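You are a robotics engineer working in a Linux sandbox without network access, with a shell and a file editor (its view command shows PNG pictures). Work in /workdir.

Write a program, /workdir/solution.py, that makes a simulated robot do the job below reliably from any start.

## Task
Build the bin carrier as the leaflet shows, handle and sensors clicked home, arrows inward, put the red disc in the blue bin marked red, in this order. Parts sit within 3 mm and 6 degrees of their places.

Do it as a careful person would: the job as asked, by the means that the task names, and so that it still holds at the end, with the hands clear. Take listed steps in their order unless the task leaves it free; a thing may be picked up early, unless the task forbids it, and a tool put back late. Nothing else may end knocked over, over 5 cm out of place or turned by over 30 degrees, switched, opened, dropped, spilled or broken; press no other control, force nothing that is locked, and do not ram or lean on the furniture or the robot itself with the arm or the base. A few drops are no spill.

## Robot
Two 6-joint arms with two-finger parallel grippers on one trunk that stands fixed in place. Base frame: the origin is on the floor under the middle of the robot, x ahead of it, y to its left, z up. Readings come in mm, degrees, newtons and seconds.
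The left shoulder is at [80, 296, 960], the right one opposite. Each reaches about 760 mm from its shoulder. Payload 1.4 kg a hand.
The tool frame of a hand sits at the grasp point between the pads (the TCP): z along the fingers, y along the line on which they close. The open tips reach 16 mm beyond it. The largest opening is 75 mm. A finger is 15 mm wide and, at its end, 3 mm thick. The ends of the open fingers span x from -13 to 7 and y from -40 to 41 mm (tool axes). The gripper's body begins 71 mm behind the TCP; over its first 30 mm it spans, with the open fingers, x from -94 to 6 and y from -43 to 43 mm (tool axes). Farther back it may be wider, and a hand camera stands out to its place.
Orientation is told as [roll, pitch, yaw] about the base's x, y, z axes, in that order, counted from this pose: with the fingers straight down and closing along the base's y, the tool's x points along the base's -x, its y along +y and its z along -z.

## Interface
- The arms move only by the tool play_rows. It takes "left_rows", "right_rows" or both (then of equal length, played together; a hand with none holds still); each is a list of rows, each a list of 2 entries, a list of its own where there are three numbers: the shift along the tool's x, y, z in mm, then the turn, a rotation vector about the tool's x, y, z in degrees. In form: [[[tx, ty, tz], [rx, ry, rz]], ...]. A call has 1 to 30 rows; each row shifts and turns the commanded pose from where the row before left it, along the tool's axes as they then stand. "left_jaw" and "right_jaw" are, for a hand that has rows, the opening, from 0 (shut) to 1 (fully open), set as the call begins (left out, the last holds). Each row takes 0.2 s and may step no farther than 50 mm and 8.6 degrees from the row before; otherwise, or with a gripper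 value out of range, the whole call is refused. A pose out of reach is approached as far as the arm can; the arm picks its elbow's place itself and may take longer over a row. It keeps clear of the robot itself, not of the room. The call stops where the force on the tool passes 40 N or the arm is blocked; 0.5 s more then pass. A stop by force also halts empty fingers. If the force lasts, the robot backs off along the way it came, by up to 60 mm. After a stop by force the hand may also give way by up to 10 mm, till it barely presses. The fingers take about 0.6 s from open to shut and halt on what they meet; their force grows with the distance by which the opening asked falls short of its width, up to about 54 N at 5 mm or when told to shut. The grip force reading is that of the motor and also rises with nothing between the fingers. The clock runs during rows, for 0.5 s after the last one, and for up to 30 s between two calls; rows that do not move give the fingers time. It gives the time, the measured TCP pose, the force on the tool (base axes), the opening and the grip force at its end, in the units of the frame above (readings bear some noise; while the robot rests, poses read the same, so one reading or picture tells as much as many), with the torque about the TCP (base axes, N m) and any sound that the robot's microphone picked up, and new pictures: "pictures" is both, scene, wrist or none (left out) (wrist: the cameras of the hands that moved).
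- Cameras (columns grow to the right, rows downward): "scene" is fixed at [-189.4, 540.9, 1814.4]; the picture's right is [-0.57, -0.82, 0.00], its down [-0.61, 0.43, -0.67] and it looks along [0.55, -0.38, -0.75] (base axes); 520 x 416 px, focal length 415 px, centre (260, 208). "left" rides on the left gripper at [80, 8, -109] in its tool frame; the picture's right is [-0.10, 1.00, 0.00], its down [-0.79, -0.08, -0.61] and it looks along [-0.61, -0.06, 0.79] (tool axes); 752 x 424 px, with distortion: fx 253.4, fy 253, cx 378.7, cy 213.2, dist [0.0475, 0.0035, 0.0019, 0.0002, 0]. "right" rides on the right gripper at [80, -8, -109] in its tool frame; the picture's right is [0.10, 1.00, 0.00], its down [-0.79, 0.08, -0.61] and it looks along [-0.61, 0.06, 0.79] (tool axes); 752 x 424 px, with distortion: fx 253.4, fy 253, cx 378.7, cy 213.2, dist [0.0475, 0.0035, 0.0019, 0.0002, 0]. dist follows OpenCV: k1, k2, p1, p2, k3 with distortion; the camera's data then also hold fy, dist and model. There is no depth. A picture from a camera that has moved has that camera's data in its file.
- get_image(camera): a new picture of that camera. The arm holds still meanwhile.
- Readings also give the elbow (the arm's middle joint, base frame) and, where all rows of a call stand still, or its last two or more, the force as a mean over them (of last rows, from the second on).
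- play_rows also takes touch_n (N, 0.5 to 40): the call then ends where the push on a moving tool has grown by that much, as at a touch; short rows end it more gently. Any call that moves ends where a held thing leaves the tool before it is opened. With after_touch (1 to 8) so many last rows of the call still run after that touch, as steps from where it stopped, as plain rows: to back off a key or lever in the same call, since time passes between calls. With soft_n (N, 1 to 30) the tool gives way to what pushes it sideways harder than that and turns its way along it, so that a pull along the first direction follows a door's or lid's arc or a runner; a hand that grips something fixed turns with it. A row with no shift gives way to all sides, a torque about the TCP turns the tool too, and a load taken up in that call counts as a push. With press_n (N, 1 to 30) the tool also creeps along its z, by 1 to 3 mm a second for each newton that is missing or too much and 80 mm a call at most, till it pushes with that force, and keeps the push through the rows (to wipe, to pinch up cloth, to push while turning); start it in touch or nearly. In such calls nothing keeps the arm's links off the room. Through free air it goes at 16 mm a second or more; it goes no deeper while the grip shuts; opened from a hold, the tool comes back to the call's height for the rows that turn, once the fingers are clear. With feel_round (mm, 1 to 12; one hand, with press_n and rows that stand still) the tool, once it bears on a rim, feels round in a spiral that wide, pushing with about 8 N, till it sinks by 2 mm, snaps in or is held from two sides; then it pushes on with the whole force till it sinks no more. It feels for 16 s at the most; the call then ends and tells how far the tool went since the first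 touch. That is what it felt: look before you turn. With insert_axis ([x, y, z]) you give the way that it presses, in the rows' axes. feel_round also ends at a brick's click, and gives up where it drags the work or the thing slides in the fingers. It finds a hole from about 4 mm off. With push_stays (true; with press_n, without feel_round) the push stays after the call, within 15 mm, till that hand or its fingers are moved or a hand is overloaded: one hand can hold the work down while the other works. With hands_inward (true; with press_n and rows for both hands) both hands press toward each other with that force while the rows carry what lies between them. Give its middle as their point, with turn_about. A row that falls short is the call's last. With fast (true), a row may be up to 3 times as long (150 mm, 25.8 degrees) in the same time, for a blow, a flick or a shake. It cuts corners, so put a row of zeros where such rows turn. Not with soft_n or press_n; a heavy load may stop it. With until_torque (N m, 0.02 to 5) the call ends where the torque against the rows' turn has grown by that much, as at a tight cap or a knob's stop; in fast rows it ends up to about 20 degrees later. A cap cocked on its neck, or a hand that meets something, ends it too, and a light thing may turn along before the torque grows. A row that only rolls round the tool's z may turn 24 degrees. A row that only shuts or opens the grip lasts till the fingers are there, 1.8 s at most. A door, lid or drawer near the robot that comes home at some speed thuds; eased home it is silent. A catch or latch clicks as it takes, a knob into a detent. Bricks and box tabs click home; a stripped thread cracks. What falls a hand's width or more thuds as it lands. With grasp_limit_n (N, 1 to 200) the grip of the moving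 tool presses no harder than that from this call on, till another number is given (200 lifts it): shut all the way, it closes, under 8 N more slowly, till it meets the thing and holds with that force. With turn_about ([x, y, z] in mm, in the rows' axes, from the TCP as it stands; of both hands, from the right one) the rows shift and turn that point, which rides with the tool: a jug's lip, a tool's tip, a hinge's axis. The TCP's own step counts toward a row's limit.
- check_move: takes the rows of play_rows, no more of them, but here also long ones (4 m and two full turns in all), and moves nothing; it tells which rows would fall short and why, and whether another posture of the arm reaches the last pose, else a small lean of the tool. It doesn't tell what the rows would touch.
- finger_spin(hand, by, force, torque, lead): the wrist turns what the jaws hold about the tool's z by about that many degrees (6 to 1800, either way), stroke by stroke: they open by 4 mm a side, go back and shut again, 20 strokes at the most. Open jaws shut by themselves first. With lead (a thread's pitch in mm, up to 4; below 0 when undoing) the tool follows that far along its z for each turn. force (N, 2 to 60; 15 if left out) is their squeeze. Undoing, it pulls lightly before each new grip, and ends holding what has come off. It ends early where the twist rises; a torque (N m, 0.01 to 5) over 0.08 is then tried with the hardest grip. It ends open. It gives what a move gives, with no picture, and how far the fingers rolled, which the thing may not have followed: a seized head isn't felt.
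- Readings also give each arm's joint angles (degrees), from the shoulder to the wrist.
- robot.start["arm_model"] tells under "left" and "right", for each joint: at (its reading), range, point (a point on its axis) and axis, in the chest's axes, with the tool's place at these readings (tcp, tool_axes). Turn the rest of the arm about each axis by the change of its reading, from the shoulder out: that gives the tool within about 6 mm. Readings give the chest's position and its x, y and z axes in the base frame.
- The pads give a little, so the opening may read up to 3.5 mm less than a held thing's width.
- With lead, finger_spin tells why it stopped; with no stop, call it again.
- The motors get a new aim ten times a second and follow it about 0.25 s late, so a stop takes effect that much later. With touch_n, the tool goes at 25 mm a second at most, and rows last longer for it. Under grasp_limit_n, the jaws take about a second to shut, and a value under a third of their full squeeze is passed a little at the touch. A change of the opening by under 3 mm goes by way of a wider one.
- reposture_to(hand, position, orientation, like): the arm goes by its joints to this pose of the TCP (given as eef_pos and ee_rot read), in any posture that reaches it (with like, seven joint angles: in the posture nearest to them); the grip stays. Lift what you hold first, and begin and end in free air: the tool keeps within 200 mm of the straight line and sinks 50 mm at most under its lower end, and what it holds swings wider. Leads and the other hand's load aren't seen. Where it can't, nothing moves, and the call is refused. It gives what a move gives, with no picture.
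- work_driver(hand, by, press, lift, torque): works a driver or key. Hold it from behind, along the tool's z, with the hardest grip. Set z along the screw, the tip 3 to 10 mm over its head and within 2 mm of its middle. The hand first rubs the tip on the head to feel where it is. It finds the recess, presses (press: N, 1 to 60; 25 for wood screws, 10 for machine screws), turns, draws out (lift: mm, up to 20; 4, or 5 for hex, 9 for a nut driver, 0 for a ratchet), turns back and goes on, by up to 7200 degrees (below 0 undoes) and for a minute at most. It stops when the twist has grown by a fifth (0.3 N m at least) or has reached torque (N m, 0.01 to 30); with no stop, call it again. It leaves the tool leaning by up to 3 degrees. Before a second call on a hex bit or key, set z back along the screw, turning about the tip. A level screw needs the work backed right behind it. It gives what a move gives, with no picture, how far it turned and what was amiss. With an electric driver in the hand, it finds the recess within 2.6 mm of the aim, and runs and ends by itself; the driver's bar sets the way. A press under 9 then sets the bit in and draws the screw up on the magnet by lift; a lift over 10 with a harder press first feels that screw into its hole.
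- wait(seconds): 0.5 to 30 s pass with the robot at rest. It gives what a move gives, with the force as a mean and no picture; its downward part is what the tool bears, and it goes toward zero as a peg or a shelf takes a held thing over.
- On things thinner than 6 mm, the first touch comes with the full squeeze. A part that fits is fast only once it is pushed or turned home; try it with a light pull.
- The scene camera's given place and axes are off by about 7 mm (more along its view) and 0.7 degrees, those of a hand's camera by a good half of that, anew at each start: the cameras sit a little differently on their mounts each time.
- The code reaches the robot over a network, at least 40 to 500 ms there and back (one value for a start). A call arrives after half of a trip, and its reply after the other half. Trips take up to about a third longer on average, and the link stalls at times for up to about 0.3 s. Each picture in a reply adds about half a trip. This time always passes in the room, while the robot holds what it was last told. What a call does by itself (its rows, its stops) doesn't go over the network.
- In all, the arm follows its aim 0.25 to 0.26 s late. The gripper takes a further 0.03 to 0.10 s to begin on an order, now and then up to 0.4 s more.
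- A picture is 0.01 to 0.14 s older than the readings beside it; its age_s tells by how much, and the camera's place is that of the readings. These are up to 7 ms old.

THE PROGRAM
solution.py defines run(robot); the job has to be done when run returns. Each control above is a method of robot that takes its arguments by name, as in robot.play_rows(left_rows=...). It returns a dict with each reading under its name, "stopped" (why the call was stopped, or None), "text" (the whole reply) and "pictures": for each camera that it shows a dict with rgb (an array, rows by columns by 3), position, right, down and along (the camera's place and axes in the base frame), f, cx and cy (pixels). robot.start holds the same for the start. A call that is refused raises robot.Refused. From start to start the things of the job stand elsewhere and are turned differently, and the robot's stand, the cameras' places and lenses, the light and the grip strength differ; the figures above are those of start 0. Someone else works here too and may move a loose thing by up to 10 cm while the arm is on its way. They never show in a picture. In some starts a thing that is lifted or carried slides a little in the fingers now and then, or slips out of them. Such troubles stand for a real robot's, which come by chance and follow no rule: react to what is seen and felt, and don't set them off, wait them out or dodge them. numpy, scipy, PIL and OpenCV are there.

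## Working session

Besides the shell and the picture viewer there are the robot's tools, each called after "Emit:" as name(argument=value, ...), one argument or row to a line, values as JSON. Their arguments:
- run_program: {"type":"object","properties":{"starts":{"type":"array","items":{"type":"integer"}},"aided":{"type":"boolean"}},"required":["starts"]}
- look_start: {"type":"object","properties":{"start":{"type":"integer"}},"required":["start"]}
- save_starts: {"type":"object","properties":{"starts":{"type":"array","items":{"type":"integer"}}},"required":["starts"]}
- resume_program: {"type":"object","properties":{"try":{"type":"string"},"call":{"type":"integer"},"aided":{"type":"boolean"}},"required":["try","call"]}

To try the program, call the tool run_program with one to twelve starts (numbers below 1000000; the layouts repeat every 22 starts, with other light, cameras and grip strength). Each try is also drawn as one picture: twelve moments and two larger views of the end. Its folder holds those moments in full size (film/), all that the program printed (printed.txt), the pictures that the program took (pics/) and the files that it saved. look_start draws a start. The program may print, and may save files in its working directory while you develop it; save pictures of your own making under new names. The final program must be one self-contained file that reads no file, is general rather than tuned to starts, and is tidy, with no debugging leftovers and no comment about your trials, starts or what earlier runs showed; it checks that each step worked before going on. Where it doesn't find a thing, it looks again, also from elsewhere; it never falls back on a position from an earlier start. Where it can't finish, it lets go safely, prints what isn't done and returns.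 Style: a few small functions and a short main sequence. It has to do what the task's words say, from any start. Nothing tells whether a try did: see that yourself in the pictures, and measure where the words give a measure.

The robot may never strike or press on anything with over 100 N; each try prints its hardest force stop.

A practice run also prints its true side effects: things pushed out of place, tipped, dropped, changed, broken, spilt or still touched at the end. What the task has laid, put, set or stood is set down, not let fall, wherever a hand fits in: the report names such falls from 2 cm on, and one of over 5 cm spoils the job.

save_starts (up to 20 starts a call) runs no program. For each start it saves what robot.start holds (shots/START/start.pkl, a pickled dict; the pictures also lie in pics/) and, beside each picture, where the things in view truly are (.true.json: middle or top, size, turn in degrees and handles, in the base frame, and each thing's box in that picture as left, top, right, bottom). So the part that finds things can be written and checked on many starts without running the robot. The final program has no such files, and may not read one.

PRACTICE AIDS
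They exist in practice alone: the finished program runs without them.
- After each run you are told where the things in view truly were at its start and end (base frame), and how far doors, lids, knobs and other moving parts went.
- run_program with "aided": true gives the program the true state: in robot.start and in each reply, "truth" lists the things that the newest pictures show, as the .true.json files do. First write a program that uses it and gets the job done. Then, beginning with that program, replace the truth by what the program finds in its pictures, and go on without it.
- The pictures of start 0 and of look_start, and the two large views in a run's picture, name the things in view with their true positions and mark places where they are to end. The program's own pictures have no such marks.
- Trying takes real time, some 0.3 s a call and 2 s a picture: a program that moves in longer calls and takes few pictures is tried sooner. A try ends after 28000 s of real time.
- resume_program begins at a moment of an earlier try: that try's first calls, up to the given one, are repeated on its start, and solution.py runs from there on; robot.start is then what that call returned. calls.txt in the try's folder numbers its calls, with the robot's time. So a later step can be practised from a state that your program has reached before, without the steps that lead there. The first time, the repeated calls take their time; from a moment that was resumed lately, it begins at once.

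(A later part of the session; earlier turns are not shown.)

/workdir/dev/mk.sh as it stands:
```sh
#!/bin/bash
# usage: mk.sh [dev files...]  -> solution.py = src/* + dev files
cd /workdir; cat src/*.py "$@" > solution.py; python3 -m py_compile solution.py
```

```bash
cd /workdir && for f in runs/0{31,32,44}*/log.txt; do echo -n "$(echo $f | sed -E 's/runs\/0([0-9]+)_start([0-9]+).*/\1.\2/') "; grep '## HOME' $f | grep ' bin ' | head -n -3 | sed -E 's/.*HOME (T|F)\w+ (.)\w+ bin (\[[^]]*\]).*/\1\2\3/' | tr '\n' ' '; echo; done; for d in runs/0{33,34,36,37}*; do echo -n "$(wc -l < $d/calls.txt) "; done
```

```text
31.73 Fg[1.9 -1.3 0.3] Tg[-0.6 -1.1 0.5] Tw[0.0 0.1 0.4] Tr[-0.7 -0.4 0.1] 
31.74 Tg[-1.5 0.6 0.4] Tw[-0.3 1.2 0.5] Tr[0.4 1.3 0.4] 
31.77 Tg[0.3 1.0 0.5] Tw[0.7 -0.2 0.5] Tr[1.7 0.0 0.3] 
31.81 Tg[1.5 -0.3 0.5] Tw[0.9 1.0 0.4] Tr[0.7 -0.7 0.3] 
31.84 Tg[0.3 -0.2 0.2] Tw[-0.0 -0.3 0.5] Tr[0.7 0.2 0.2] 
31.85 Tg[1.4 -0.8 0.4] Tw[0.6 0.5 0.4] Tr[1.9 0.6 0.3] 
31.88 Tg[-0.2 0.0 0.5] Tw[-0.1 -0.1 0.3] Tr[1.3 0.4 0.2] 
31.89 Tg[0.2 1.2 0.3] Tw[-0.2 0.6 0.4] Tr[-0.1 1.1 0.5] 
32.90 Tg[-0.1 1.2 0.4] Tw[0.6 -0.0 0.5] Tr[-0.8 -0.7 0.4] 
32.91 Tg[1.6 1.0 0.3] Tw[0.1 1.1 0.4] Tr[-0.1 0.6 0.3] 
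32.92 Tg[0.6 -0.8 0.3] Tw[-0.2 0.6 0.4] Tr[0.8 0.1 0.2] 
32.93 Tg[1.1 -0.7 0.3] Tw[-0.2 0.8 0.4] Fr[-1.8 1.5 0.2] Tr[-1.0 1.3 0.2] 
32.94 Tg[0.6 0.3 0.3] Tw[1.3 0.2 0.5] Tr[0.6 0.5 0.3] 
32.95 Tg[0.2 0.4 0.5] Tw[-1.5 1.2 0.4] Tr[0.2 -0.3 0.2] 
32.97 Tg[-0.1 1.5 0.4] Tw[-0.5 1.3 0.5] Tr[-0.4 0.9 0.3] 
44.3014 Tg[0.5 -1.8 0.2] Tw[0.8 -1.3 0.3] Tr[1.2 -0.7 0.1] 
472 467 525 471 471 491 459 470 512 520 494 486 485 480 477 463 481 494 498 566 733 521 481 467 481 461 607 494 487 497 
```

```bash
cd /workdir && cat > dev/sheet.py <<'E'
import cv2,glob,numpy as np,sys
d,a,b=sys.argv[1],int(sys.argv[2]),int(sys.argv[3])
fs=[f for f in sorted(glob.glob('/workdir/runs/%s/pics/*.png'%d)) if a<=int(f.split('/')[-1][:3])<=b]
ims=[]
for f in fs[:72]:
    im=cv2.resize(cv2.imread(f)[::-1,::-1],None,fx=.26,fy=.26,interpolation=cv2.INTER_AREA); im=(255*(im/255)**.7).astype(np.uint8)
    cv2.putText(im,f.split('/')[-1][:5],(3,14),0,.5,(0,255,255),1); ims.append(im)
while len(ims)%8: ims.append(ims[0]*0)
cv2.imwrite('/workdir/pics/a.png',np.vstack([np.hstack(ims[i:i+8]) for i in range(0,len(ims),8)]))
E
python3 dev/sheet.py 037_start3020 200 620
```

```text
(no output)
```

View /workdir/pics/a.png

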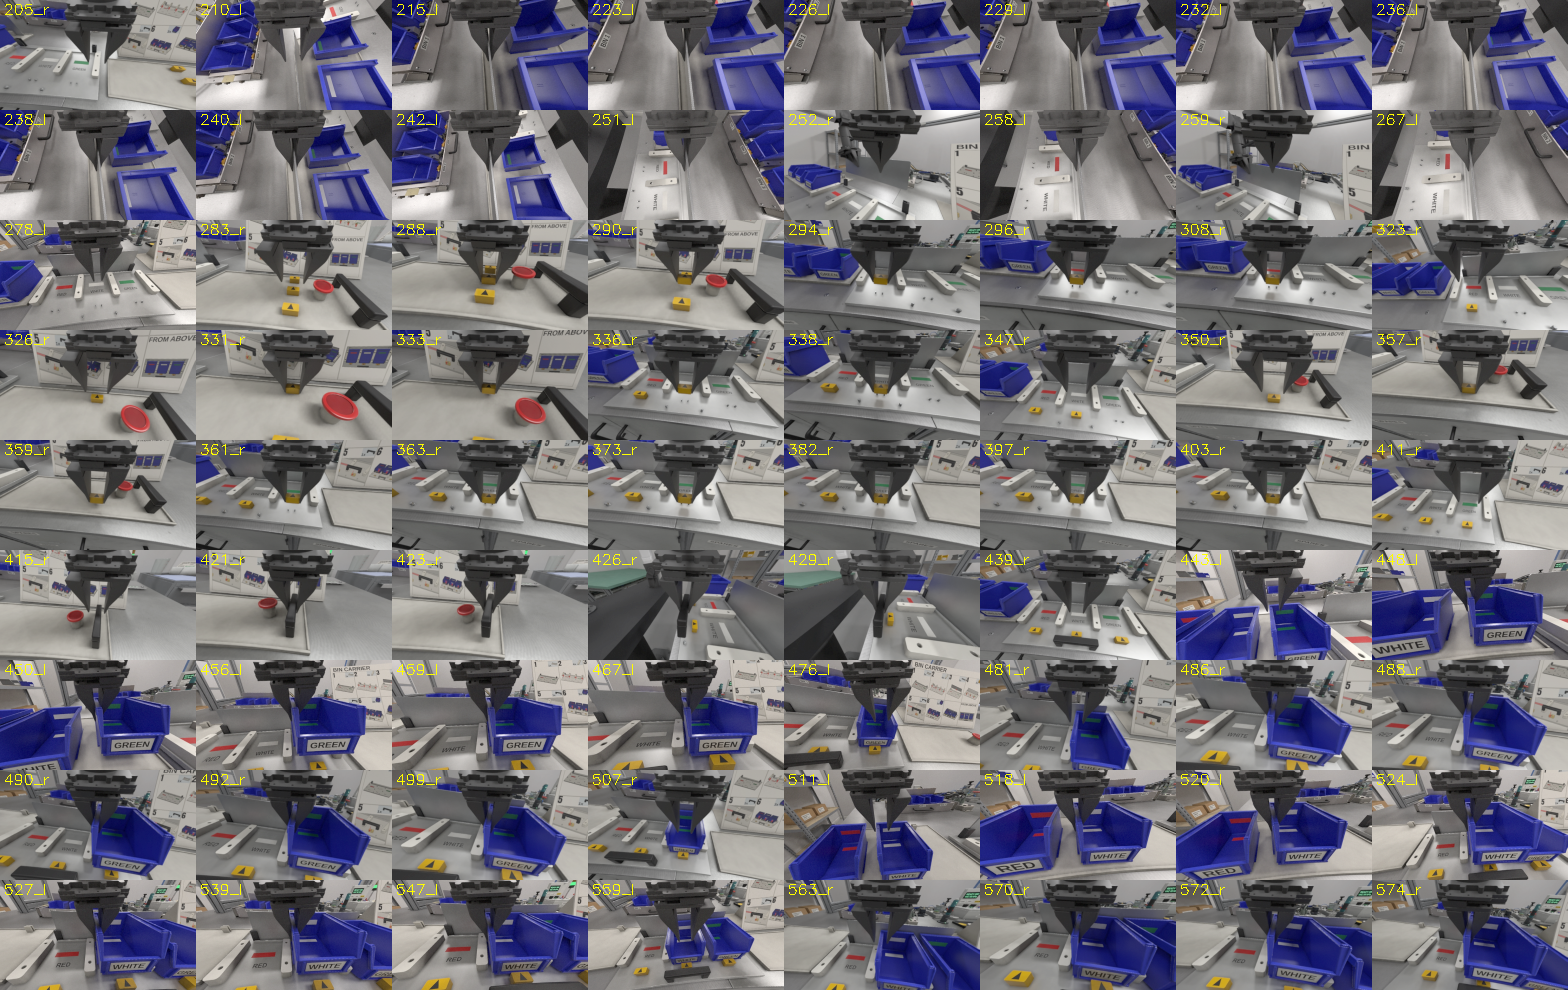

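```bash
cd /workdir && dev/mk.sh && cp -r src dev/src_v12 && md5sum solution.py && wc -l solution.py && awk 'length>120' solution.py
```

```text
b326cce004afce5e28b50ef2a08bc903  solution.py
1347 solution.py
```

Emit:
run_program(
  starts=[3025,3027,3028,3029,3030,3031,3032,3033,3034,3035],
)

```text
start 3025: the program ran to its end; ended at 873 s after 537 calls; force stops 0; side effects: none; picture: runs/047_start3025/film.png
truly, at the start (base frame, mm): carrier plate middle [520.0, -16.0, 876.0], turned -96.0 degrees; bin guide middle [419.0, -285.0, 866.0], turned -94.0 degrees; bin guide middle [416.0, -337.0, 866.0], turned -94.0 degrees; bin guide middle [413.0, -389.0, 866.0], turned -94.0 degrees; bin guide middle [409.0, -441.0, 866.0], turned -94.0 degrees; splash shield middle [555.0, 420.0, 906.0], turned -95.0 degrees; carrier bin middle [450.0, 567.0, 895.0], turned -95.0 degrees; carrier bin middle [438.0, 430.0, 895.0], turned -95.0 degrees; carrier bin middle [426.0, 294.0, 895.0], turned -95.0 degrees; bin sensor middle [360.0, -495.0, 865.0], turned -94.0 degrees; bin sensor middle [406.0, -498.0, 865.0], turned -94.0 degrees; bin sensor middle [452.0, -501.0, 865.0], turned -94.0 degrees; pull handle middle [398.0, -618.0, 876.0], turned -4.0 degrees; red disc middle [402.0, -562.0, 890.0], turned 86.0 degrees; blue bin marked red top [457.0, 566.0, 859.0], turned -95.0 degrees; guide parts tray middle [409.0, -450.0, 869.0], turned -94.0 degrees
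truly, at the end (base frame, mm): carrier plate middle [405.0, -16.0, 876.0], turned -90.0 degrees; bin guide middle [414.0, 171.0, 872.0], turned -90.0 degrees; bin guide middle [414.0, 47.0, 872.0], turned -90.0 degrees; bin guide middle [415.0, -78.0, 872.0], turned -90.0 degrees; bin guide middle [415.0, -202.0, 872.0], turned -90.0 degrees; splash shield middle [493.0, -16.0, 912.0], turned 90.0 degrees; carrier bin middle [415.0, 108.0, 901.0], turned -89.0 degrees; carrier bin middle [414.0, -15.0, 901.0], turned -90.0 degrees; carrier bin middle [416.0, -139.0, 901.0], turned -89.0 degrees; bin sensor middle [337.0, 108.0, 871.0], turned -89.0 degrees; bin sensor middle [337.0, -16.0, 871.0], turned -90.0 degrees; bin sensor middle [338.0, -140.0, 871.0], turned -89.0 degrees; pull handle middle [314.0, -16.0, 882.0], turned 90.0 degrees; red disc middle [416.0, 112.0, 867.0], turned 171.0 degrees; blue bin marked red top [422.0, 109.0, 865.0], turned -89.0 degrees; guide parts tray middle [409.0, -450.0, 869.0], turned -94.0 degrees

start 3027: the program ran to its end; ended at 770 s after 474 calls; force stops 0; side effects: none; picture: runs/047_start3027/film.png
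truly, at the start (base frame, mm): carrier plate middle [451.0, -17.0, 876.0], turned -86.0 degrees; bin guide middle [416.0, -281.0, 866.0], turned -91.0 degrees; bin guide middle [415.0, -333.0, 866.0], turned -91.0 degrees; bin guide middle [414.0, -385.0, 866.0], turned -91.0 degrees; bin guide middle [413.0, -437.0, 866.0], turned -91.0 degrees; splash shield middle [567.0, 441.0, 906.0], turned -82.0 degrees; carrier bin middle [432.0, 561.0, 895.0], turned -82.0 degrees; carrier bin middle [451.0, 425.0, 895.0], turned -82.0 degrees; carrier bin middle [470.0, 290.0, 895.0], turned -82.0 degrees; bin sensor middle [366.0, -493.0, 865.0], turned -91.0 degrees; bin sensor middle [412.0, -494.0, 865.0], turned -91.0 degrees; bin sensor middle [458.0, -495.0, 865.0], turned -91.0 degrees; pull handle middle [409.0, -614.0, 876.0], turned -1.0 degrees; red disc middle [410.0, -558.0, 890.0], turned 89.0 degrees; blue bin marked red top [440.0, 562.0, 859.0], turned -82.0 degrees; guide parts tray middle [413.0, -446.0, 869.0], turned -91.0 degrees
truly, at the end (base frame, mm): carrier plate middle [400.0, -16.0, 876.0], turned -91.0 degrees; bin guide middle [412.0, 170.0, 872.0], turned -90.0 degrees; bin guide middle [411.0, 45.0, 872.0], turned -90.0 degrees; bin guide middle [409.0, -78.0, 872.0], turned -90.0 degrees; bin guide middle [408.0, -203.0, 872.0], turned -90.0 degrees; splash shield middle [488.0, -18.0, 912.0], turned 89.0 degrees; carrier bin middle [413.0, 106.0, 901.0], turned -90.0 degrees; carrier bin middle [409.0, -16.0, 901.0], turned -90.0 degrees; carrier bin middle [410.0, -141.0, 901.0], turned -90.0 degrees; bin sensor middle [334.0, 108.0, 871.0], turned -89.0 degrees; bin sensor middle [333.0, -16.0, 871.0], turned -90.0 degrees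; bin sensor middle [332.0, -140.0, 871.0], turned -90.0 degrees; pull handle middle [309.0, -15.0, 882.0], turned 89.0 degrees; red disc middle [412.0, 107.0, 867.0], turned 159.0 degrees; blue bin marked red top [420.0, 106.0, 865.0], turned -90.0 degrees; guide parts tray middle [413.0, -446.0, 869.0], turned -91.0 degrees

start 3028: the program ran to its end; ended at 831 s after 464 calls; force stops 0; side effects: none; picture: runs/047_start3028/film.png
truly, at the start (base frame, mm): carrier plate middle [487.0, -13.0, 876.0], turned -101.0 degrees; bin guide middle [390.0, -290.0, 866.0], turned -90.0 degrees; bin guide middle [390.0, -342.0, 866.0], turned -90.0 degrees; bin guide middle [390.0, -394.0, 866.0], turned -90.0 degrees; bin guide middle [390.0, -446.0, 866.0], turned -90.0 degrees; splash shield middle [552.0, 433.0, 906.0], turned -87.0 degrees; carrier bin middle [428.0, 565.0, 895.0], turned -87.0 degrees; carrier bin middle [435.0, 428.0, 895.0], turned -87.0 degrees; carrier bin middle [441.0, 291.0, 895.0], turned -87.0 degrees; bin sensor middle [344.0, -503.0, 865.0], turned -90.0 degrees; pull handle middle [390.0, -623.0, 876.0], turned 0.0 degrees; red disc middle [390.0, -567.0, 890.0], turned 90.0 degrees; blue bin marked red top [436.0, 565.0, 859.0], turned -87.0 degrees; guide parts tray middle [390.0, -455.0, 869.0], turned -90.0 degrees; bin kit tray middle [465.0, 430.0, 866.0], turned -87.0 degrees; top machine drawer middle [429.0, -545.0, 692.0], slid to 0.0 (shut 0.0, open 360.0)
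truly, at the end (base frame, mm): carrier plate middle [384.0, -12.0, 876.0], turned -90.0 degrees; bin guide middle [394.0, 174.0, 872.0], turned -90.0 degrees; bin guide middle [394.0, 50.0, 872.0], turned -90.0 degrees; bin guide middle [394.0, -74.0, 872.0], turned -90.0 degrees; bin guide middle [394.0, -198.0, 872.0], turned -90.0 degrees; splash shield middle [472.0, -13.0, 912.0], turned 90.0 degrees; carrier bin middle [395.0, 113.0, 901.0], turned -90.0 degrees; carrier bin middle [394.0, -11.0, 901.0], turned -90.0 degrees; carrier bin middle [394.0, -136.0, 901.0], turned -90.0 degrees; bin sensor middle [318.0, -12.0, 872.0], turned -90.0 degrees; bin sensor middle [317.0, 112.0, 871.0], turned -89.0 degrees; bin sensor middle [317.0, -136.0, 871.0], turned -90.0 degrees; pull handle middle [293.0, -12.0, 882.0], turned 90.0 degrees; red disc middle [397.0, 113.0, 867.0], turned 171.0 degrees; blue bin marked red top [402.0, 113.0, 865.0], turned -90.0 degrees; guide parts tray middle [390.0, -455.0, 869.0], turned -90.0 degrees
truly, parts that move: top machine drawer slides from 0 (shut) to 360 (open) mm: 0 at the start, 0 to 0 on the way, 0 at the end; second cupboard door turns from 0 (shut) to 110 (open) degrees: 0 at the start, 0 to 0 on the way, 0 at the end; bin drawer slides from 0 (shut) to 170 (open) mm: 0 at the start, 0 to 0 on the way, 0 at the end

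start 3029: the program ran to its end; ended at 811 s after 488 calls; force stops 0; side effects: none; picture: runs/047_start3029/film.png
truly, at the start (base frame, mm): carrier plate middle [461.0, -19.0, 876.0], turned -86.0 degrees; bin guide middle [390.0, -289.0, 866.0], turned -92.0 degrees; bin guide middle [388.0, -341.0, 866.0], turned -92.0 degrees; bin guide middle [387.0, -393.0, 866.0], turned -92.0 degrees; bin guide middle [386.0, -445.0, 866.0], turned -92.0 degrees; splash shield middle [549.0, 417.0, 906.0], turned -87.0 degrees; carrier bin middle [425.0, 549.0, 895.0], turned -87.0 degrees; carrier bin middle [431.0, 412.0, 895.0], turned -87.0 degrees; carrier bin middle [437.0, 275.0, 895.0], turned -87.0 degrees; bin sensor middle [338.0, -501.0, 865.0], turned -92.0 degrees; bin sensor middle [384.0, -502.0, 865.0], turned -92.0 degrees; bin sensor middle [430.0, -503.0, 865.0], turned -92.0 degrees; pull handle middle [381.0, -622.0, 876.0], turned -2.0 degrees; red disc middle [382.0, -566.0, 890.0], turned 88.0 degrees; blue bin marked red top [432.0, 549.0, 859.0], turned -87.0 degrees; guide parts tray middle [385.0, -454.0, 869.0], turned -92.0 degrees
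truly, at the end (base frame, mm): carrier plate middle [392.0, -18.0, 876.0], turned -90.0 degrees; bin guide middle [402.0, 168.0, 872.0], turned -90.0 degrees; bin guide middle [402.0, 43.0, 872.0], turned -90.0 degrees; bin guide middle [402.0, -80.0, 872.0], turned -90.0 degrees; bin guide middle [402.0, -204.0, 872.0], turned -90.0 degrees; splash shield middle [479.0, -18.0, 912.0], turned 90.0 degrees; carrier bin middle [402.0, 105.0, 901.0], turned -90.0 degrees; carrier bin middle [402.0, -19.0, 901.0], turned -90.0 degrees; carrier bin middle [402.0, -141.0, 901.0], turned -90.0 degrees; bin sensor middle [325.0, 106.0, 871.0], turned -90.0 degrees; bin sensor middle [325.0, -18.0, 871.0], turned -90.0 degrees; bin sensor middle [325.0, -142.0, 871.0], turned -90.0 degrees; pull handle middle [301.0, -18.0, 882.0], turned 90.0 degrees; red disc middle [401.0, 105.0, 867.0], turned 159.0 degrees; blue bin marked red top [409.0, 105.0, 865.0], turned -90.0 degrees; guide parts tray middle [385.0, -454.0, 869.0], turned -92.0 degrees

start 3030: the program ran to its end; ended at 760 s after 473 calls; force stops 0; side effects: none; picture: runs/047_start3030/film.png
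truly, at the start (base frame, mm): carrier plate middle [471.0, -12.0, 876.0], turned -92.0 degrees; bin guide middle [399.0, -298.0, 866.0], turned -91.0 degrees; bin guide middle [399.0, -350.0, 866.0], turned -91.0 degrees; bin guide middle [398.0, -402.0, 866.0], turned -91.0 degrees; bin guide middle [397.0, -454.0, 866.0], turned -91.0 degrees; splash shield middle [563.0, 433.0, 906.0], turned -88.0 degrees; carrier bin middle [440.0, 565.0, 895.0], turned -88.0 degrees; carrier bin middle [445.0, 428.0, 895.0], turned -88.0 degrees; carrier bin middle [450.0, 291.0, 895.0], turned -88.0 degrees; bin sensor middle [350.0, -511.0, 865.0], turned -91.0 degrees; bin sensor middle [396.0, -511.0, 865.0], turned -91.0 degrees; bin sensor middle [442.0, -512.0, 865.0], turned -91.0 degrees; pull handle middle [394.0, -631.0, 876.0], turned -1.0 degrees; red disc middle [395.0, -575.0, 890.0], turned 89.0 degrees; blue bin marked red top [447.0, 566.0, 859.0], turned -88.0 degrees; guide parts tray middle [397.0, -463.0, 869.0], turned -91.0 degrees
truly, at the end (base frame, mm): carrier plate middle [401.0, -11.0, 876.0], turned -90.0 degrees; bin guide middle [410.0, 175.0, 872.0], turned -90.0 degrees; bin guide middle [411.0, 50.0, 872.0], turned -90.0 degrees; bin guide middle [412.0, -73.0, 872.0], turned -90.0 degrees; bin guide middle [412.0, -198.0, 872.0], turned -90.0 degrees; splash shield middle [490.0, -12.0, 912.0], turned 90.0 degrees; carrier bin middle [412.0, 113.0, 901.0], turned -89.0 degrees; carrier bin middle [411.0, -11.0, 901.0], turned -90.0 degrees; carrier bin middle [413.0, -135.0, 901.0], turned -90.0 degrees; bin sensor middle [334.0, -12.0, 871.0], turned -90.0 degrees; bin sensor middle [334.0, 112.0, 871.0], turned -90.0 degrees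; bin sensor middle [335.0, -136.0, 871.0], turned -90.0 degrees; pull handle middle [310.0, -12.0, 882.0], turned 90.0 degrees; red disc middle [411.0, 111.0, 867.0], turned 158.0 degrees; blue bin marked red top [420.0, 113.0, 865.0], turned -89.0 degrees; guide parts tray middle [397.0, -463.0, 869.0], turned -91.0 degrees

start 3031: the program ran to its end; ended at 950 s after 472 calls; force stops 0; side effects: none; picture: runs/047_start3031/film.png
truly, at the start (base frame, mm): carrier plate middle [510.0, 1.0, 876.0], turned -88.0 degrees; bin guide middle [417.0, -264.0, 866.0], turned -92.0 degrees; bin guide middle [415.0, -316.0, 866.0], turned -92.0 degrees; bin guide middle [412.0, -367.0, 866.0], turned -92.0 degrees; bin guide middle [410.0, -419.0, 866.0], turned -92.0 degrees; splash shield middle [554.0, 430.0, 906.0], turned -91.0 degrees; carrier bin middle [438.0, 568.0, 895.0], turned -91.0 degrees; carrier bin middle [436.0, 431.0, 895.0], turned -91.0 degrees; carrier bin middle [435.0, 294.0, 895.0], turned -91.0 degrees; bin sensor middle [362.0, -474.0, 865.0], turned -92.0 degrees; bin sensor middle [408.0, -476.0, 865.0], turned -92.0 degrees; bin sensor middle [454.0, -478.0, 865.0], turned -92.0 degrees; pull handle middle [402.0, -596.0, 876.0], turned -2.0 degrees; red disc middle [405.0, -540.0, 890.0], turned 88.0 degrees; blue bin marked red top [446.0, 568.0, 859.0], turned -91.0 degrees; guide parts tray middle [410.0, -428.0, 869.0], turned -92.0 degrees
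truly, at the end (base frame, mm): carrier plate middle [403.0, -4.0, 876.0], turned -90.0 degrees; bin guide middle [412.0, 183.0, 872.0], turned -89.0 degrees; bin guide middle [413.0, 59.0, 872.0], turned -89.0 degrees; bin guide middle [414.0, -66.0, 872.0], turned -89.0 degrees; bin guide middle [415.0, -190.0, 872.0], turned -89.0 degrees; splash shield middle [491.0, -2.0, 912.0], turned 90.0 degrees; carrier bin middle [412.0, 121.0, 901.0], turned -89.0 degrees; carrier bin middle [414.0, -3.0, 901.0], turned -89.0 degrees; carrier bin middle [415.0, -129.0, 901.0], turned -90.0 degrees; bin sensor middle [335.0, 120.0, 871.0], turned -89.0 degrees; bin sensor middle [336.0, -4.0, 871.0], turned -89.0 degrees; bin sensor middle [337.0, -128.0, 871.0], turned -89.0 degrees; pull handle middle [312.0, -4.0, 882.0], turned 90.0 degrees; red disc middle [414.0, 122.0, 867.0], turned -169.0 degrees; blue bin marked red top [419.0, 121.0, 865.0], turned -89.0 degrees; guide parts tray middle [410.0, -428.0, 869.0], turned -92.0 degrees

start 3032: the program ran to its end; ended at 841 s after 484 calls; force stops 0; side effects: none; picture: runs/047_start3032/film.png
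truly, at the start (base frame, mm): carrier plate middle [506.0, -10.0, 876.0], turned -98.0 degrees; bin guide middle [394.0, -296.0, 866.0], turned -90.0 degrees; bin guide middle [394.0, -348.0, 866.0], turned -90.0 degrees; bin guide middle [394.0, -400.0, 866.0], turned -90.0 degrees; bin guide middle [394.0, -452.0, 866.0], turned -90.0 degrees; splash shield middle [567.0, 437.0, 906.0], turned -88.0 degrees; carrier bin middle [443.0, 569.0, 895.0], turned -88.0 degrees; carrier bin middle [449.0, 432.0, 895.0], turned -88.0 degrees; carrier bin middle [455.0, 295.0, 895.0], turned -88.0 degrees; bin sensor middle [348.0, -509.0, 865.0], turned -90.0 degrees; bin sensor middle [394.0, -509.0, 865.0], turned -90.0 degrees; bin sensor middle [440.0, -509.0, 865.0], turned -90.0 degrees; pull handle middle [393.0, -629.0, 876.0], turned 0.0 degrees; red disc middle [394.0, -573.0, 890.0], turned 90.0 degrees; blue bin marked red top [451.0, 569.0, 859.0], turned -88.0 degrees; guide parts tray middle [394.0, -461.0, 869.0], turned -90.0 degrees
truly, at the end (base frame, mm): carrier plate middle [392.0, -9.0, 876.0], turned -90.0 degrees; bin guide middle [401.0, 177.0, 872.0], turned -90.0 degrees; bin guide middle [402.0, 53.0, 872.0], turned -90.0 degrees; bin guide middle [402.0, -71.0, 872.0], turned -90.0 degrees; bin guide middle [403.0, -196.0, 872.0], turned -90.0 degrees; splash shield middle [480.0, -10.0, 912.0], turned 90.0 degrees; carrier bin middle [403.0, 114.0, 901.0], turned -90.0 degrees; carrier bin middle [402.0, -10.0, 901.0], turned -90.0 degrees; carrier bin middle [403.0, -133.0, 901.0], turned -89.0 degrees; bin sensor middle [325.0, -10.0, 871.0], turned -89.0 degrees; bin sensor middle [325.0, 114.0, 871.0], turned -89.0 degrees;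 bin sensor middle [326.0, -134.0, 871.0], turned -90.0 degrees; pull handle middle [301.0, -10.0, 882.0], turned 90.0 degrees; red disc middle [402.0, 117.0, 867.0], turned -159.0 degrees; blue bin marked red top [411.0, 114.0, 865.0], turned -90.0 degrees; guide parts tray middle [394.0, -461.0, 869.0], turned -90.0 degrees
truly, parts that move: second cupboard door turns from 0 (shut) to 110 (open) degrees: 0 at the start, 0 to 0 on the way, 0 at the end; top machine drawer slides from 0 (shut) to 360 (open) mm: 0 at the start, 0 to 0 on the way, 0 at the end

start 3033: the program ran to its end; ended at 1129 s after 620 calls; force stops 0; side effects: none; picture: runs/047_start3033/film.png
truly, at the start (base frame, mm): carrier plate middle [460.0, -18.0, 876.0], turned -88.0 degrees; bin guide middle [384.0, -277.0, 866.0], turned -87.0 degrees; bin guide middle [387.0, -329.0, 866.0], turned -87.0 degrees; bin guide middle [391.0, -381.0, 866.0], turned -87.0 degrees; bin guide middle [394.0, -433.0, 866.0], turned -87.0 degrees; splash shield middle [561.0, 411.0, 906.0], turned -94.0 degrees; carrier bin middle [453.0, 556.0, 895.0], turned -94.0 degrees; carrier bin middle [444.0, 420.0, 895.0], turned -94.0 degrees; carrier bin middle [434.0, 283.0, 895.0], turned -94.0 degrees; bin sensor middle [351.0, -492.0, 865.0], turned -87.0 degrees; bin sensor middle [397.0, -489.0, 865.0], turned -87.0 degrees; bin sensor middle [443.0, -487.0, 865.0], turned -87.0 degrees; pull handle middle [405.0, -609.0, 876.0], turned 3.0 degrees; red disc middle [401.0, -553.0, 890.0], turned 93.0 degrees; guide parts tray middle [394.0, -442.0, 869.0], turned -87.0 degrees; bin kit tray middle [474.0, 417.0, 866.0], turned -94.0 degrees
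truly, at the end (base frame, mm): carrier plate middle [406.0, -16.0, 876.0], turned -90.0 degrees; bin guide middle [415.0, 170.0, 872.0], turned -90.0 degrees; bin guide middle [415.0, 46.0, 872.0], turned -90.0 degrees; bin guide middle [416.0, -78.0, 872.0], turned -89.0 degrees; bin guide middle [416.0, -203.0, 872.0], turned -90.0 degrees; splash shield middle [494.0, -17.0, 912.0], turned 90.0 degrees; carrier bin middle [417.0, 108.0, 901.0], turned -90.0 degrees; carrier bin middle [417.0, -16.0, 901.0], turned -90.0 degrees; carrier bin middle [415.0, -141.0, 901.0], turned -90.0 degrees; bin sensor middle [339.0, -141.0, 871.0], turned -89.0 degrees; bin sensor middle [338.0, -17.0, 871.0], turned -90.0 degrees; bin sensor middle [338.0, 107.0, 871.0], turned -89.0 degrees; pull handle middle [315.0, -17.0, 882.0], turned 90.0 degrees; red disc middle [418.0, 107.0, 867.0], turned 170.0 degrees; blue bin marked red top [424.0, 108.0, 865.0], turned -90.0 degrees; guide parts tray middle [394.0, -440.0, 869.0], turned -87.0 degrees
truly, parts that move: bin drawer slides from 0 (shut) to 170 (open) mm: 0 at the start, 0 to 0 on the way, 0 at the end; second cupboard door turns from 0 (shut) to 110 (open) degrees: 0 at the start, 0 to 0 on the way, 0 at the end; top machine drawer slides from 0 (shut) to 360 (open) mm: 0 at the start, 0 to 0 on the way, 0 at the end
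Trying the guide again: stopped in row 9 (right hand): the held thing left the tool; the commanded pose is now the measured one
Trying the guide again: the guide is not where it was
Trying the guide again: stopped in row 10 (right hand): the held thing left the tool; the commanded pose is now the measured one
Trying the guide again: the guide lay on its side
Trying the guide again: the guide lay on its side

start 3034: the simulator could not run this start; take another

start 3035: the program ran to its end; ended at 904 s after 554 calls; force stops 1, the hardest at 40 N; side effects: none; picture: runs/047_start3035/film.png
truly, at the start (base frame, mm): carrier plate middle [487.0, -12.0, 876.0], turned -97.0 degrees; bin guide middle [401.0, -285.0, 866.0], turned -88.0 degrees; bin guide middle [403.0, -337.0, 866.0], turned -88.0 degrees; bin guide middle [405.0, -388.0, 866.0], turned -88.0 degrees; bin guide middle [407.0, -440.0, 866.0], turned -88.0 degrees; splash shield middle [560.0, 438.0, 906.0], turned -87.0 degrees; carrier bin middle [435.0, 569.0, 895.0], turned -87.0 degrees; carrier bin middle [442.0, 433.0, 895.0], turned -87.0 degrees; carrier bin middle [449.0, 296.0, 895.0], turned -87.0 degrees; bin sensor middle [363.0, -499.0, 865.0], turned -88.0 degrees; bin sensor middle [409.0, -497.0, 865.0], turned -88.0 degrees; bin sensor middle [455.0, -496.0, 865.0], turned -88.0 degrees; pull handle middle [413.0, -617.0, 876.0], turned 2.0 degrees; red disc middle [411.0, -561.0, 890.0], turned 92.0 degrees; blue bin marked red top [443.0, 570.0, 859.0], turned -87.0 degrees; guide parts tray middle [407.0, -449.0, 869.0], turned -88.0 degrees
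truly, at the end (base frame, mm): carrier plate middle [396.0, -11.0, 876.0], turned -90.0 degrees; bin guide middle [404.0, 176.0, 872.0], turned -89.0 degrees; bin guide middle [405.0, 51.0, 872.0], turned -90.0 degrees; bin guide middle [406.0, -73.0, 872.0], turned -89.0 degrees; bin guide middle [406.0, -197.0, 872.0], turned -90.0 degrees; splash shield middle [484.0, -11.0, 912.0], turned 90.0 degrees; carrier bin middle [404.0, 112.0, 901.0], turned -90.0 degrees; carrier bin middle [406.0, -11.0, 901.0], turned -89.0 degrees; carrier bin middle [408.0, -135.0, 901.0], turned -89.0 degrees; bin sensor middle [329.0, -135.0, 871.0], turned -89.0 degrees; bin sensor middle [328.0, 113.0, 871.0], turned -88.0 degrees; bin sensor middle [328.0, -11.0, 871.0], turned -90.0 degrees; pull handle middle [305.0, -11.0, 882.0], turned 90.0 degrees; red disc middle [405.0, 108.0, 867.0], turned -154.0 degrees; blue bin marked red top [412.0, 112.0, 865.0], turned -90.0 degrees; guide parts tray middle [407.0, -449.0, 869.0], turned -88.0 degrees
```

```bash
cd /workdir && ls -la runs/047_start3034 runs/*_start2012 runs/*_start98 runs/*_start1002 2>&1 | head -20
```

```text
ls: cannot access 'runs/047_start3034': No such file or directory
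ls: cannot access 'runs/*_start2012': No such file or directory
ls: cannot access 'runs/*_start98': No such file or directory
ls: cannot access 'runs/*_start1002': No such file or directory
```

Emit:
look_start(
  start=3034,
)

```text
start 3034: the simulator could not run this start; take another
```

Emit:
save_starts(
  starts=[98,2012,1002],
)

```text
start 98: the simulator could not run this start; take another
start 2012: the simulator could not run this start; take another
start 1002: the simulator could not run this start; take another
```

Emit:
run_program(
  starts=[3026,3048,3070,3092,3024,3046,3056,3036,3040],
)

```text
start 3026: the program ran to its end; ended at 1048 s after 519 calls; force stops 0; side effects: none; picture: runs/050_start3026/film.png
truly, at the start (base frame, mm): carrier plate middle [524.0, -12.0, 876.0], turned -96.0 degrees; bin guide middle [416.0, -291.0, 866.0], turned -93.0 degrees; bin guide middle [413.0, -342.0, 866.0], turned -93.0 degrees; bin guide middle [410.0, -394.0, 866.0], turned -93.0 degrees; bin guide middle [407.0, -446.0, 866.0], turned -93.0 degrees; splash shield middle [552.0, 419.0, 906.0], turned -93.0 degrees; carrier bin middle [441.0, 561.0, 895.0], turned -93.0 degrees; carrier bin middle [435.0, 424.0, 895.0], turned -93.0 degrees; carrier bin middle [430.0, 287.0, 895.0], turned -93.0 degrees; bin sensor middle [358.0, -501.0, 865.0], turned -93.0 degrees; bin sensor middle [404.0, -503.0, 865.0], turned -93.0 degrees; bin sensor middle [450.0, -506.0, 865.0], turned -93.0 degrees; pull handle middle [398.0, -623.0, 876.0], turned -3.0 degrees; red disc middle [401.0, -567.0, 890.0], turned 87.0 degrees; blue bin marked red top [448.0, 560.0, 859.0], turned -93.0 degrees; bin kit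 tray middle [465.0, 423.0, 866.0], turned -93.0 degrees
truly, at the end (base frame, mm): carrier plate middle [402.0, -14.0, 876.0], turned -91.0 degrees; bin guide middle [414.0, 173.0, 872.0], turned -90.0 degrees; bin guide middle [413.0, 48.0, 872.0], turned -91.0 degrees; bin guide middle [411.0, -76.0, 872.0], turned -90.0 degrees; bin guide middle [410.0, -200.0, 872.0], turned -91.0 degrees; splash shield middle [490.0, -15.0, 912.0], turned 89.0 degrees; carrier bin middle [414.0, 109.0, 901.0], turned -91.0 degrees; carrier bin middle [412.0, -13.0, 901.0], turned -90.0 degrees; carrier bin middle [412.0, -137.0, 901.0], turned -90.0 degrees; bin sensor middle [336.0, 111.0, 871.0], turned -90.0 degrees; bin sensor middle [335.0, -13.0, 871.0], turned -91.0 degrees; bin sensor middle [333.0, -137.0, 871.0], turned -92.0 degrees; pull handle middle [311.0, -13.0, 882.0], turned 90.0 degrees; red disc middle [412.0, 111.0, 867.0], turned 180.0 degrees; blue bin marked red top [421.0, 109.0, 865.0], turned -91.0 degrees; guide parts tray middle [407.0, -455.0, 869.0], turned -93.0 degrees
Trying the shield again: the white bin has been moved

start 3048: the program ran to its end; ended at 970 s after 554 calls; force stops 0; side effects: none; picture: runs/050_start3048/film.png
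truly, at the start (base frame, mm): carrier plate middle [524.0, -12.0, 876.0], turned -96.0 degrees; bin guide middle [416.0, -291.0, 866.0], turned -93.0 degrees; bin guide middle [413.0, -342.0, 866.0], turned -93.0 degrees; bin guide middle [410.0, -394.0, 866.0], turned -93.0 degrees; bin guide middle [407.0, -446.0, 866.0], turned -93.0 degrees; splash shield middle [552.0, 419.0, 906.0], turned -93.0 degrees; carrier bin middle [441.0, 561.0, 895.0], turned -93.0 degrees; carrier bin middle [435.0, 424.0, 895.0], turned -93.0 degrees; carrier bin middle [430.0, 286.0, 895.0], turned -93.0 degrees; bin sensor middle [358.0, -501.0, 865.0], turned -93.0 degrees; bin sensor middle [404.0, -503.0, 865.0], turned -93.0 degrees; bin sensor middle [450.0, -506.0, 865.0], turned -93.0 degrees; pull handle middle [398.0, -623.0, 876.0], turned -3.0 degrees; red disc middle [401.0, -567.0, 890.0], turned 87.0 degrees; blue bin marked red top [448.0, 560.0, 859.0], turned -93.0 degrees; bin kit tray middle [465.0, 423.0, 866.0], turned -93.0 degrees
truly, at the end (base frame, mm): carrier plate middle [400.0, -13.0, 876.0], turned -91.0 degrees; bin guide middle [413.0, 173.0, 872.0], turned -91.0 degrees; bin guide middle [411.0, 49.0, 872.0], turned -91.0 degrees; bin guide middle [410.0, -75.0, 872.0], turned -91.0 degrees; bin guide middle [408.0, -199.0, 872.0], turned -91.0 degrees; splash shield middle [488.0, -14.0, 912.0], turned 89.0 degrees; carrier bin middle [414.0, 111.0, 901.0], turned -90.0 degrees; carrier bin middle [412.0, -13.0, 901.0], turned -90.0 degrees; carrier bin middle [409.0, -137.0, 901.0], turned -91.0 degrees; bin sensor middle [335.0, 112.0, 871.0], turned -89.0 degrees; bin sensor middle [333.0, -12.0, 871.0], turned -90.0 degrees; bin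 sensor middle [332.0, -136.0, 871.0], turned -89.0 degrees; pull handle middle [309.0, -11.0, 882.0], turned 89.0 degrees; red disc middle [413.0, 114.0, 867.0], turned -157.0 degrees; blue bin marked red top [421.0, 111.0, 865.0], turned -90.0 degrees; guide parts tray middle [407.0, -455.0, 869.0], turned -93.0 degrees
Trying the guide again: stopped in row 8 (right hand): the held thing left the tool; the commanded pose is now the measured one
Trying the guide again: the sensor has been moved

start 3070: the simulator could not run this start; take another

start 3092: the simulator could not run this start; take another

start 3024: the simulator could not run this start; take another

start 3046: the simulator could not run this start; take another

start 3056: the simulator could not run this start; take another

start 3036: the program ran to its end; ended at 831 s after 520 calls; force stops 0; side effects: none; picture: runs/050_start3036/film.png
truly, at the start (base frame, mm): carrier plate middle [512.0, -5.0, 876.0], turned -90.0 degrees; bin guide middle [407.0, -293.0, 866.0], turned -88.0 degrees; bin guide middle [409.0, -345.0, 866.0], turned -88.0 degrees; bin guide middle [411.0, -397.0, 866.0], turned -88.0 degrees; bin guide middle [413.0, -449.0, 866.0], turned -88.0 degrees; splash shield middle [552.0, 432.0, 906.0], turned -90.0 degrees; carrier bin middle [434.0, 569.0, 895.0], turned -90.0 degrees; carrier bin middle [435.0, 432.0, 895.0], turned -90.0 degrees; carrier bin middle [435.0, 295.0, 895.0], turned -90.0 degrees; bin sensor middle [369.0, -508.0, 865.0], turned -88.0 degrees; bin sensor middle [415.0, -506.0, 865.0], turned -88.0 degrees; bin sensor middle [461.0, -505.0, 865.0], turned -88.0 degrees; pull handle middle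 [419.0, -626.0, 876.0], turned 2.0 degrees; red disc middle [417.0, -570.0, 890.0], turned 92.0 degrees; blue bin marked red top [442.0, 569.0, 859.0], turned -90.0 degrees; guide parts tray middle [413.0, -458.0, 869.0], turned -88.0 degrees
truly, at the end (base frame, mm): carrier plate middle [388.0, -6.0, 876.0], turned -90.0 degrees; bin guide middle [399.0, 180.0, 872.0], turned -90.0 degrees; bin guide middle [398.0, 56.0, 872.0], turned -90.0 degrees; bin guide middle [398.0, -68.0, 872.0], turned -90.0 degrees; bin guide middle [397.0, -193.0, 872.0], turned -90.0 degrees; splash shield middle [476.0, -7.0, 912.0], turned 90.0 degrees; carrier bin middle [400.0, 117.0, 901.0], turned -90.0 degrees; carrier bin middle [398.0, -6.0, 901.0], turned -90.0 degrees; carrier bin middle [398.0, -130.0, 901.0], turned -90.0 degrees; bin sensor middle [322.0, 118.0, 871.0], turned -90.0 degrees; bin sensor middle [321.0, -6.0, 871.0], turned -91.0 degrees; bin sensor middle [320.0, -130.0, 871.0], turned -91.0 degrees; pull handle middle [297.0, -6.0, 882.0], turned 90.0 degrees; red disc middle [397.0, 119.0, 867.0], turned -165.0 degrees; blue bin marked red top [407.0, 117.0, 865.0], turned -90.0 degrees; guide parts tray middle [413.0, -458.0, 869.0], turned -88.0 degrees

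start 3040: the program ran to its end; ended at 903 s after 514 calls; force stops 0; side effects: none; picture: runs/050_start3040/film.png
truly, at the start (base frame, mm): carrier plate middle [523.0, -13.0, 876.0], turned -86.0 degrees; bin guide middle [389.0, -282.0, 866.0], turned -91.0 degrees; bin guide middle [388.0, -334.0, 866.0], turned -91.0 degrees; bin guide middle [387.0, -386.0, 866.0], turned -91.0 degrees; bin guide middle [386.0, -438.0, 866.0], turned -91.0 degrees; splash shield middle [567.0, 441.0, 906.0], turned -85.0 degrees; carrier bin middle [437.0, 567.0, 895.0], turned -85.0 degrees; carrier bin middle [450.0, 430.0, 895.0], turned -85.0 degrees; carrier bin middle [462.0, 294.0, 895.0], turned -85.0 degrees; bin sensor middle [340.0, -495.0, 865.0], turned -91.0 degrees; bin sensor middle [386.0, -495.0, 865.0], turned -91.0 degrees; bin sensor middle [432.0, -496.0, 865.0], turned -91.0 degrees; pull handle middle [384.0, -615.0, 876.0], turned -1.0 degrees; red disc middle [385.0, -559.0, 890.0], turned 89.0 degrees; blue bin marked red top [445.0, 567.0, 859.0], turned -85.0 degrees; guide parts tray middle [386.0, -447.0, 869.0], turned -91.0 degrees
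truly, at the end (base frame, mm): carrier plate middle [390.0, -13.0, 876.0], turned -90.0 degrees; bin guide middle [400.0, 173.0, 872.0], turned -90.0 degrees; bin guide middle [400.0, 49.0, 872.0], turned -90.0 degrees; bin guide middle [400.0, -75.0, 872.0], turned -90.0 degrees; bin guide middle [400.0, -199.0, 872.0], turned -90.0 degrees; splash shield middle [478.0, -14.0, 912.0], turned 90.0 degrees; carrier bin middle [401.0, 111.0, 901.0], turned -90.0 degrees; carrier bin middle [401.0, -13.0, 901.0], turned -90.0 degrees; carrier bin middle [401.0, -137.0, 901.0], turned -90.0 degrees; bin sensor middle [323.0, -13.0, 872.0], turned -90.0 degrees; bin sensor middle [323.0, 111.0, 871.0], turned -89.0 degrees; bin sensor middle [323.0, -137.0, 871.0], turned -89.0 degrees; pull handle middle [299.0, -13.0, 882.0], turned 90.0 degrees; red disc middle [397.0, 112.0, 867.0], turned 171.0 degrees; blue bin marked red top [408.0, 111.0, 865.0], turned -90.0 degrees; guide parts tray middle [386.0, -447.0, 869.0], turned -91.0 degrees
truly, parts that move: second cupboard door turns from 0 (shut) to 110 (open) degrees: 0 at the start, 0 to 0 on the way, 0 at the end; top machine drawer slides from 0 (shut) to 360 (open) mm: 0 at the start, 0 to 0 on the way, 0 at the end
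```

```bash
cd /workdir && md5sum solution.py runs/050_start3026/solution.py runs/047_start3025/solution.py; grep -nE 'open\(|pickle|truth|imwrite|log\(' solution.py; grep -n 'print(' solution.py; python3 - <<'E'
import cv2,glob,numpy as np
ims=[]
for d in sorted(glob.glob('/workdir/runs/047_*')+glob.glob('/workdir/runs/050_*')):
    fs=sorted(glob.glob(d+'/pics/*.png'))
    im=cv2.imread(fs[-2])[::-1,::-1][90:,120:640]; im=(255*(im/255)**.7).astype(np.uint8); im=cv2.resize(im,None,fx=.75,fy=.75,interpolation=cv2.INTER_AREA)
    cv2.putText(im,d[-4:],(3,16),0,.6,(0,255,255),2); ims.append(im)
while len(ims)%4: ims.append(ims[0]*0)
cv2.imwrite('/workdir/pics/a.png',np.vstack([np.hstack(ims[i:i+4]) for i in range(0,len(ims),4)]))
E
```

```text
b326cce004afce5e28b50ef2a08bc903  solution.py
b326cce004afce5e28b50ef2a08bc903  runs/050_start3026/solution.py
b326cce004afce5e28b50ef2a08bc903  runs/047_start3025/solution.py
489:        amount = np.log(light) * sum(COLOURS[colour])
1269:            print("Trying the plate again:", trouble)
1321:            print(f"Trying the {kind.name} again:", trouble)
1343:        print(f"Stopped: {trouble}. Not done:", ", ".join(kind.name for kind, _ in steps) or "the bins' last check")
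```

View /workdir/pics/a.png

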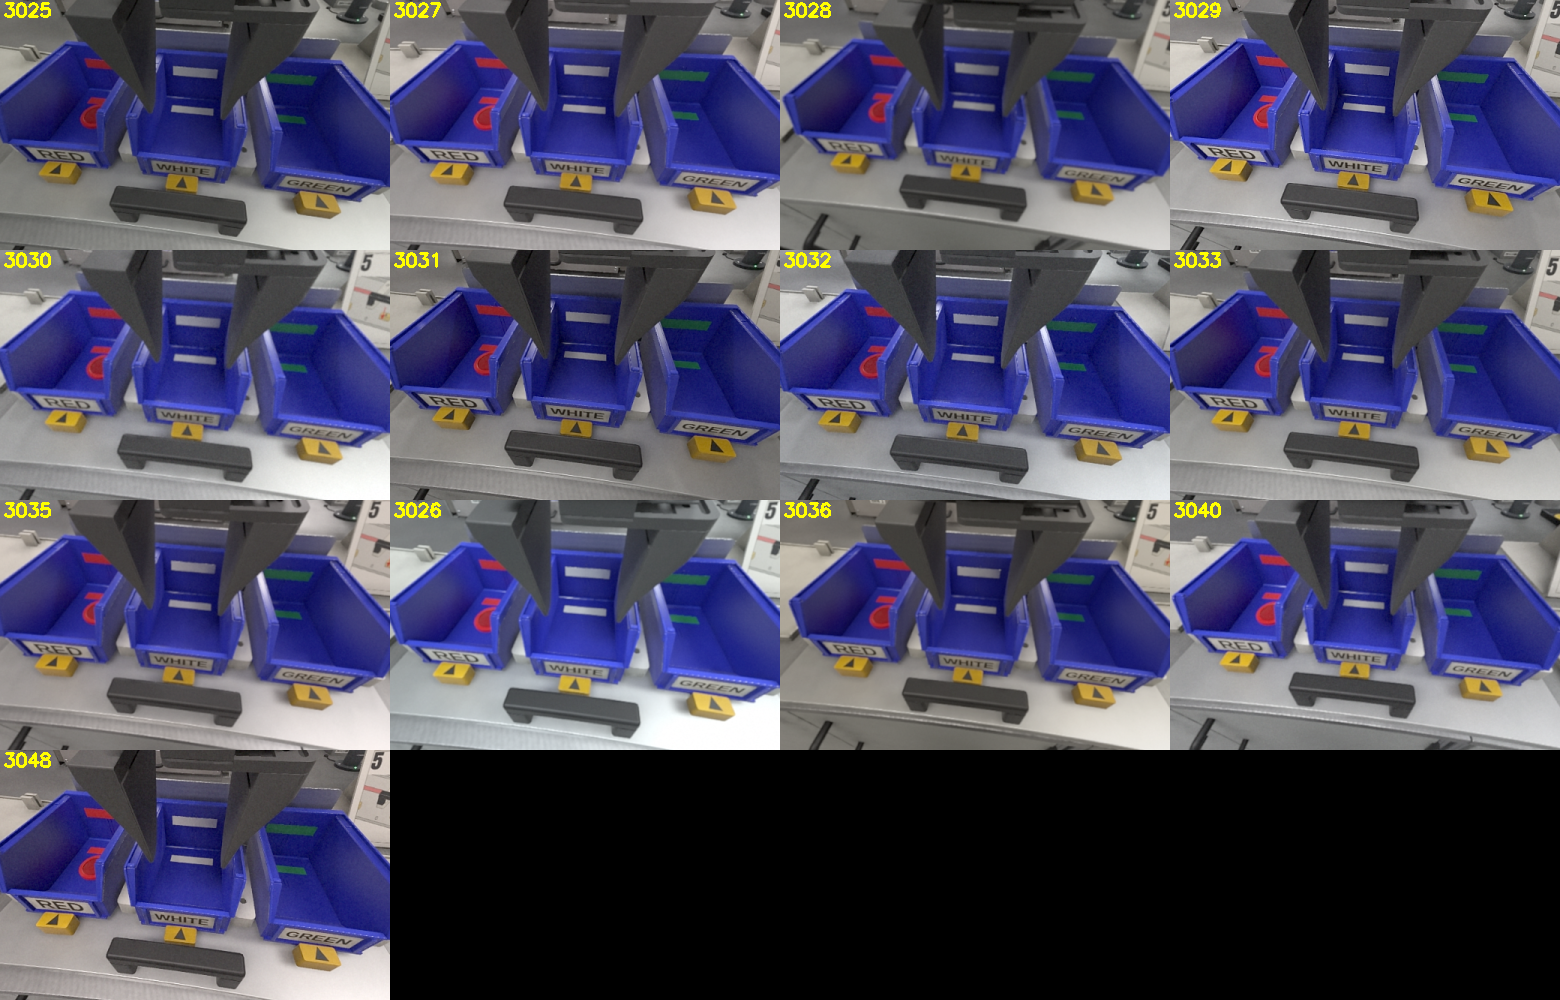

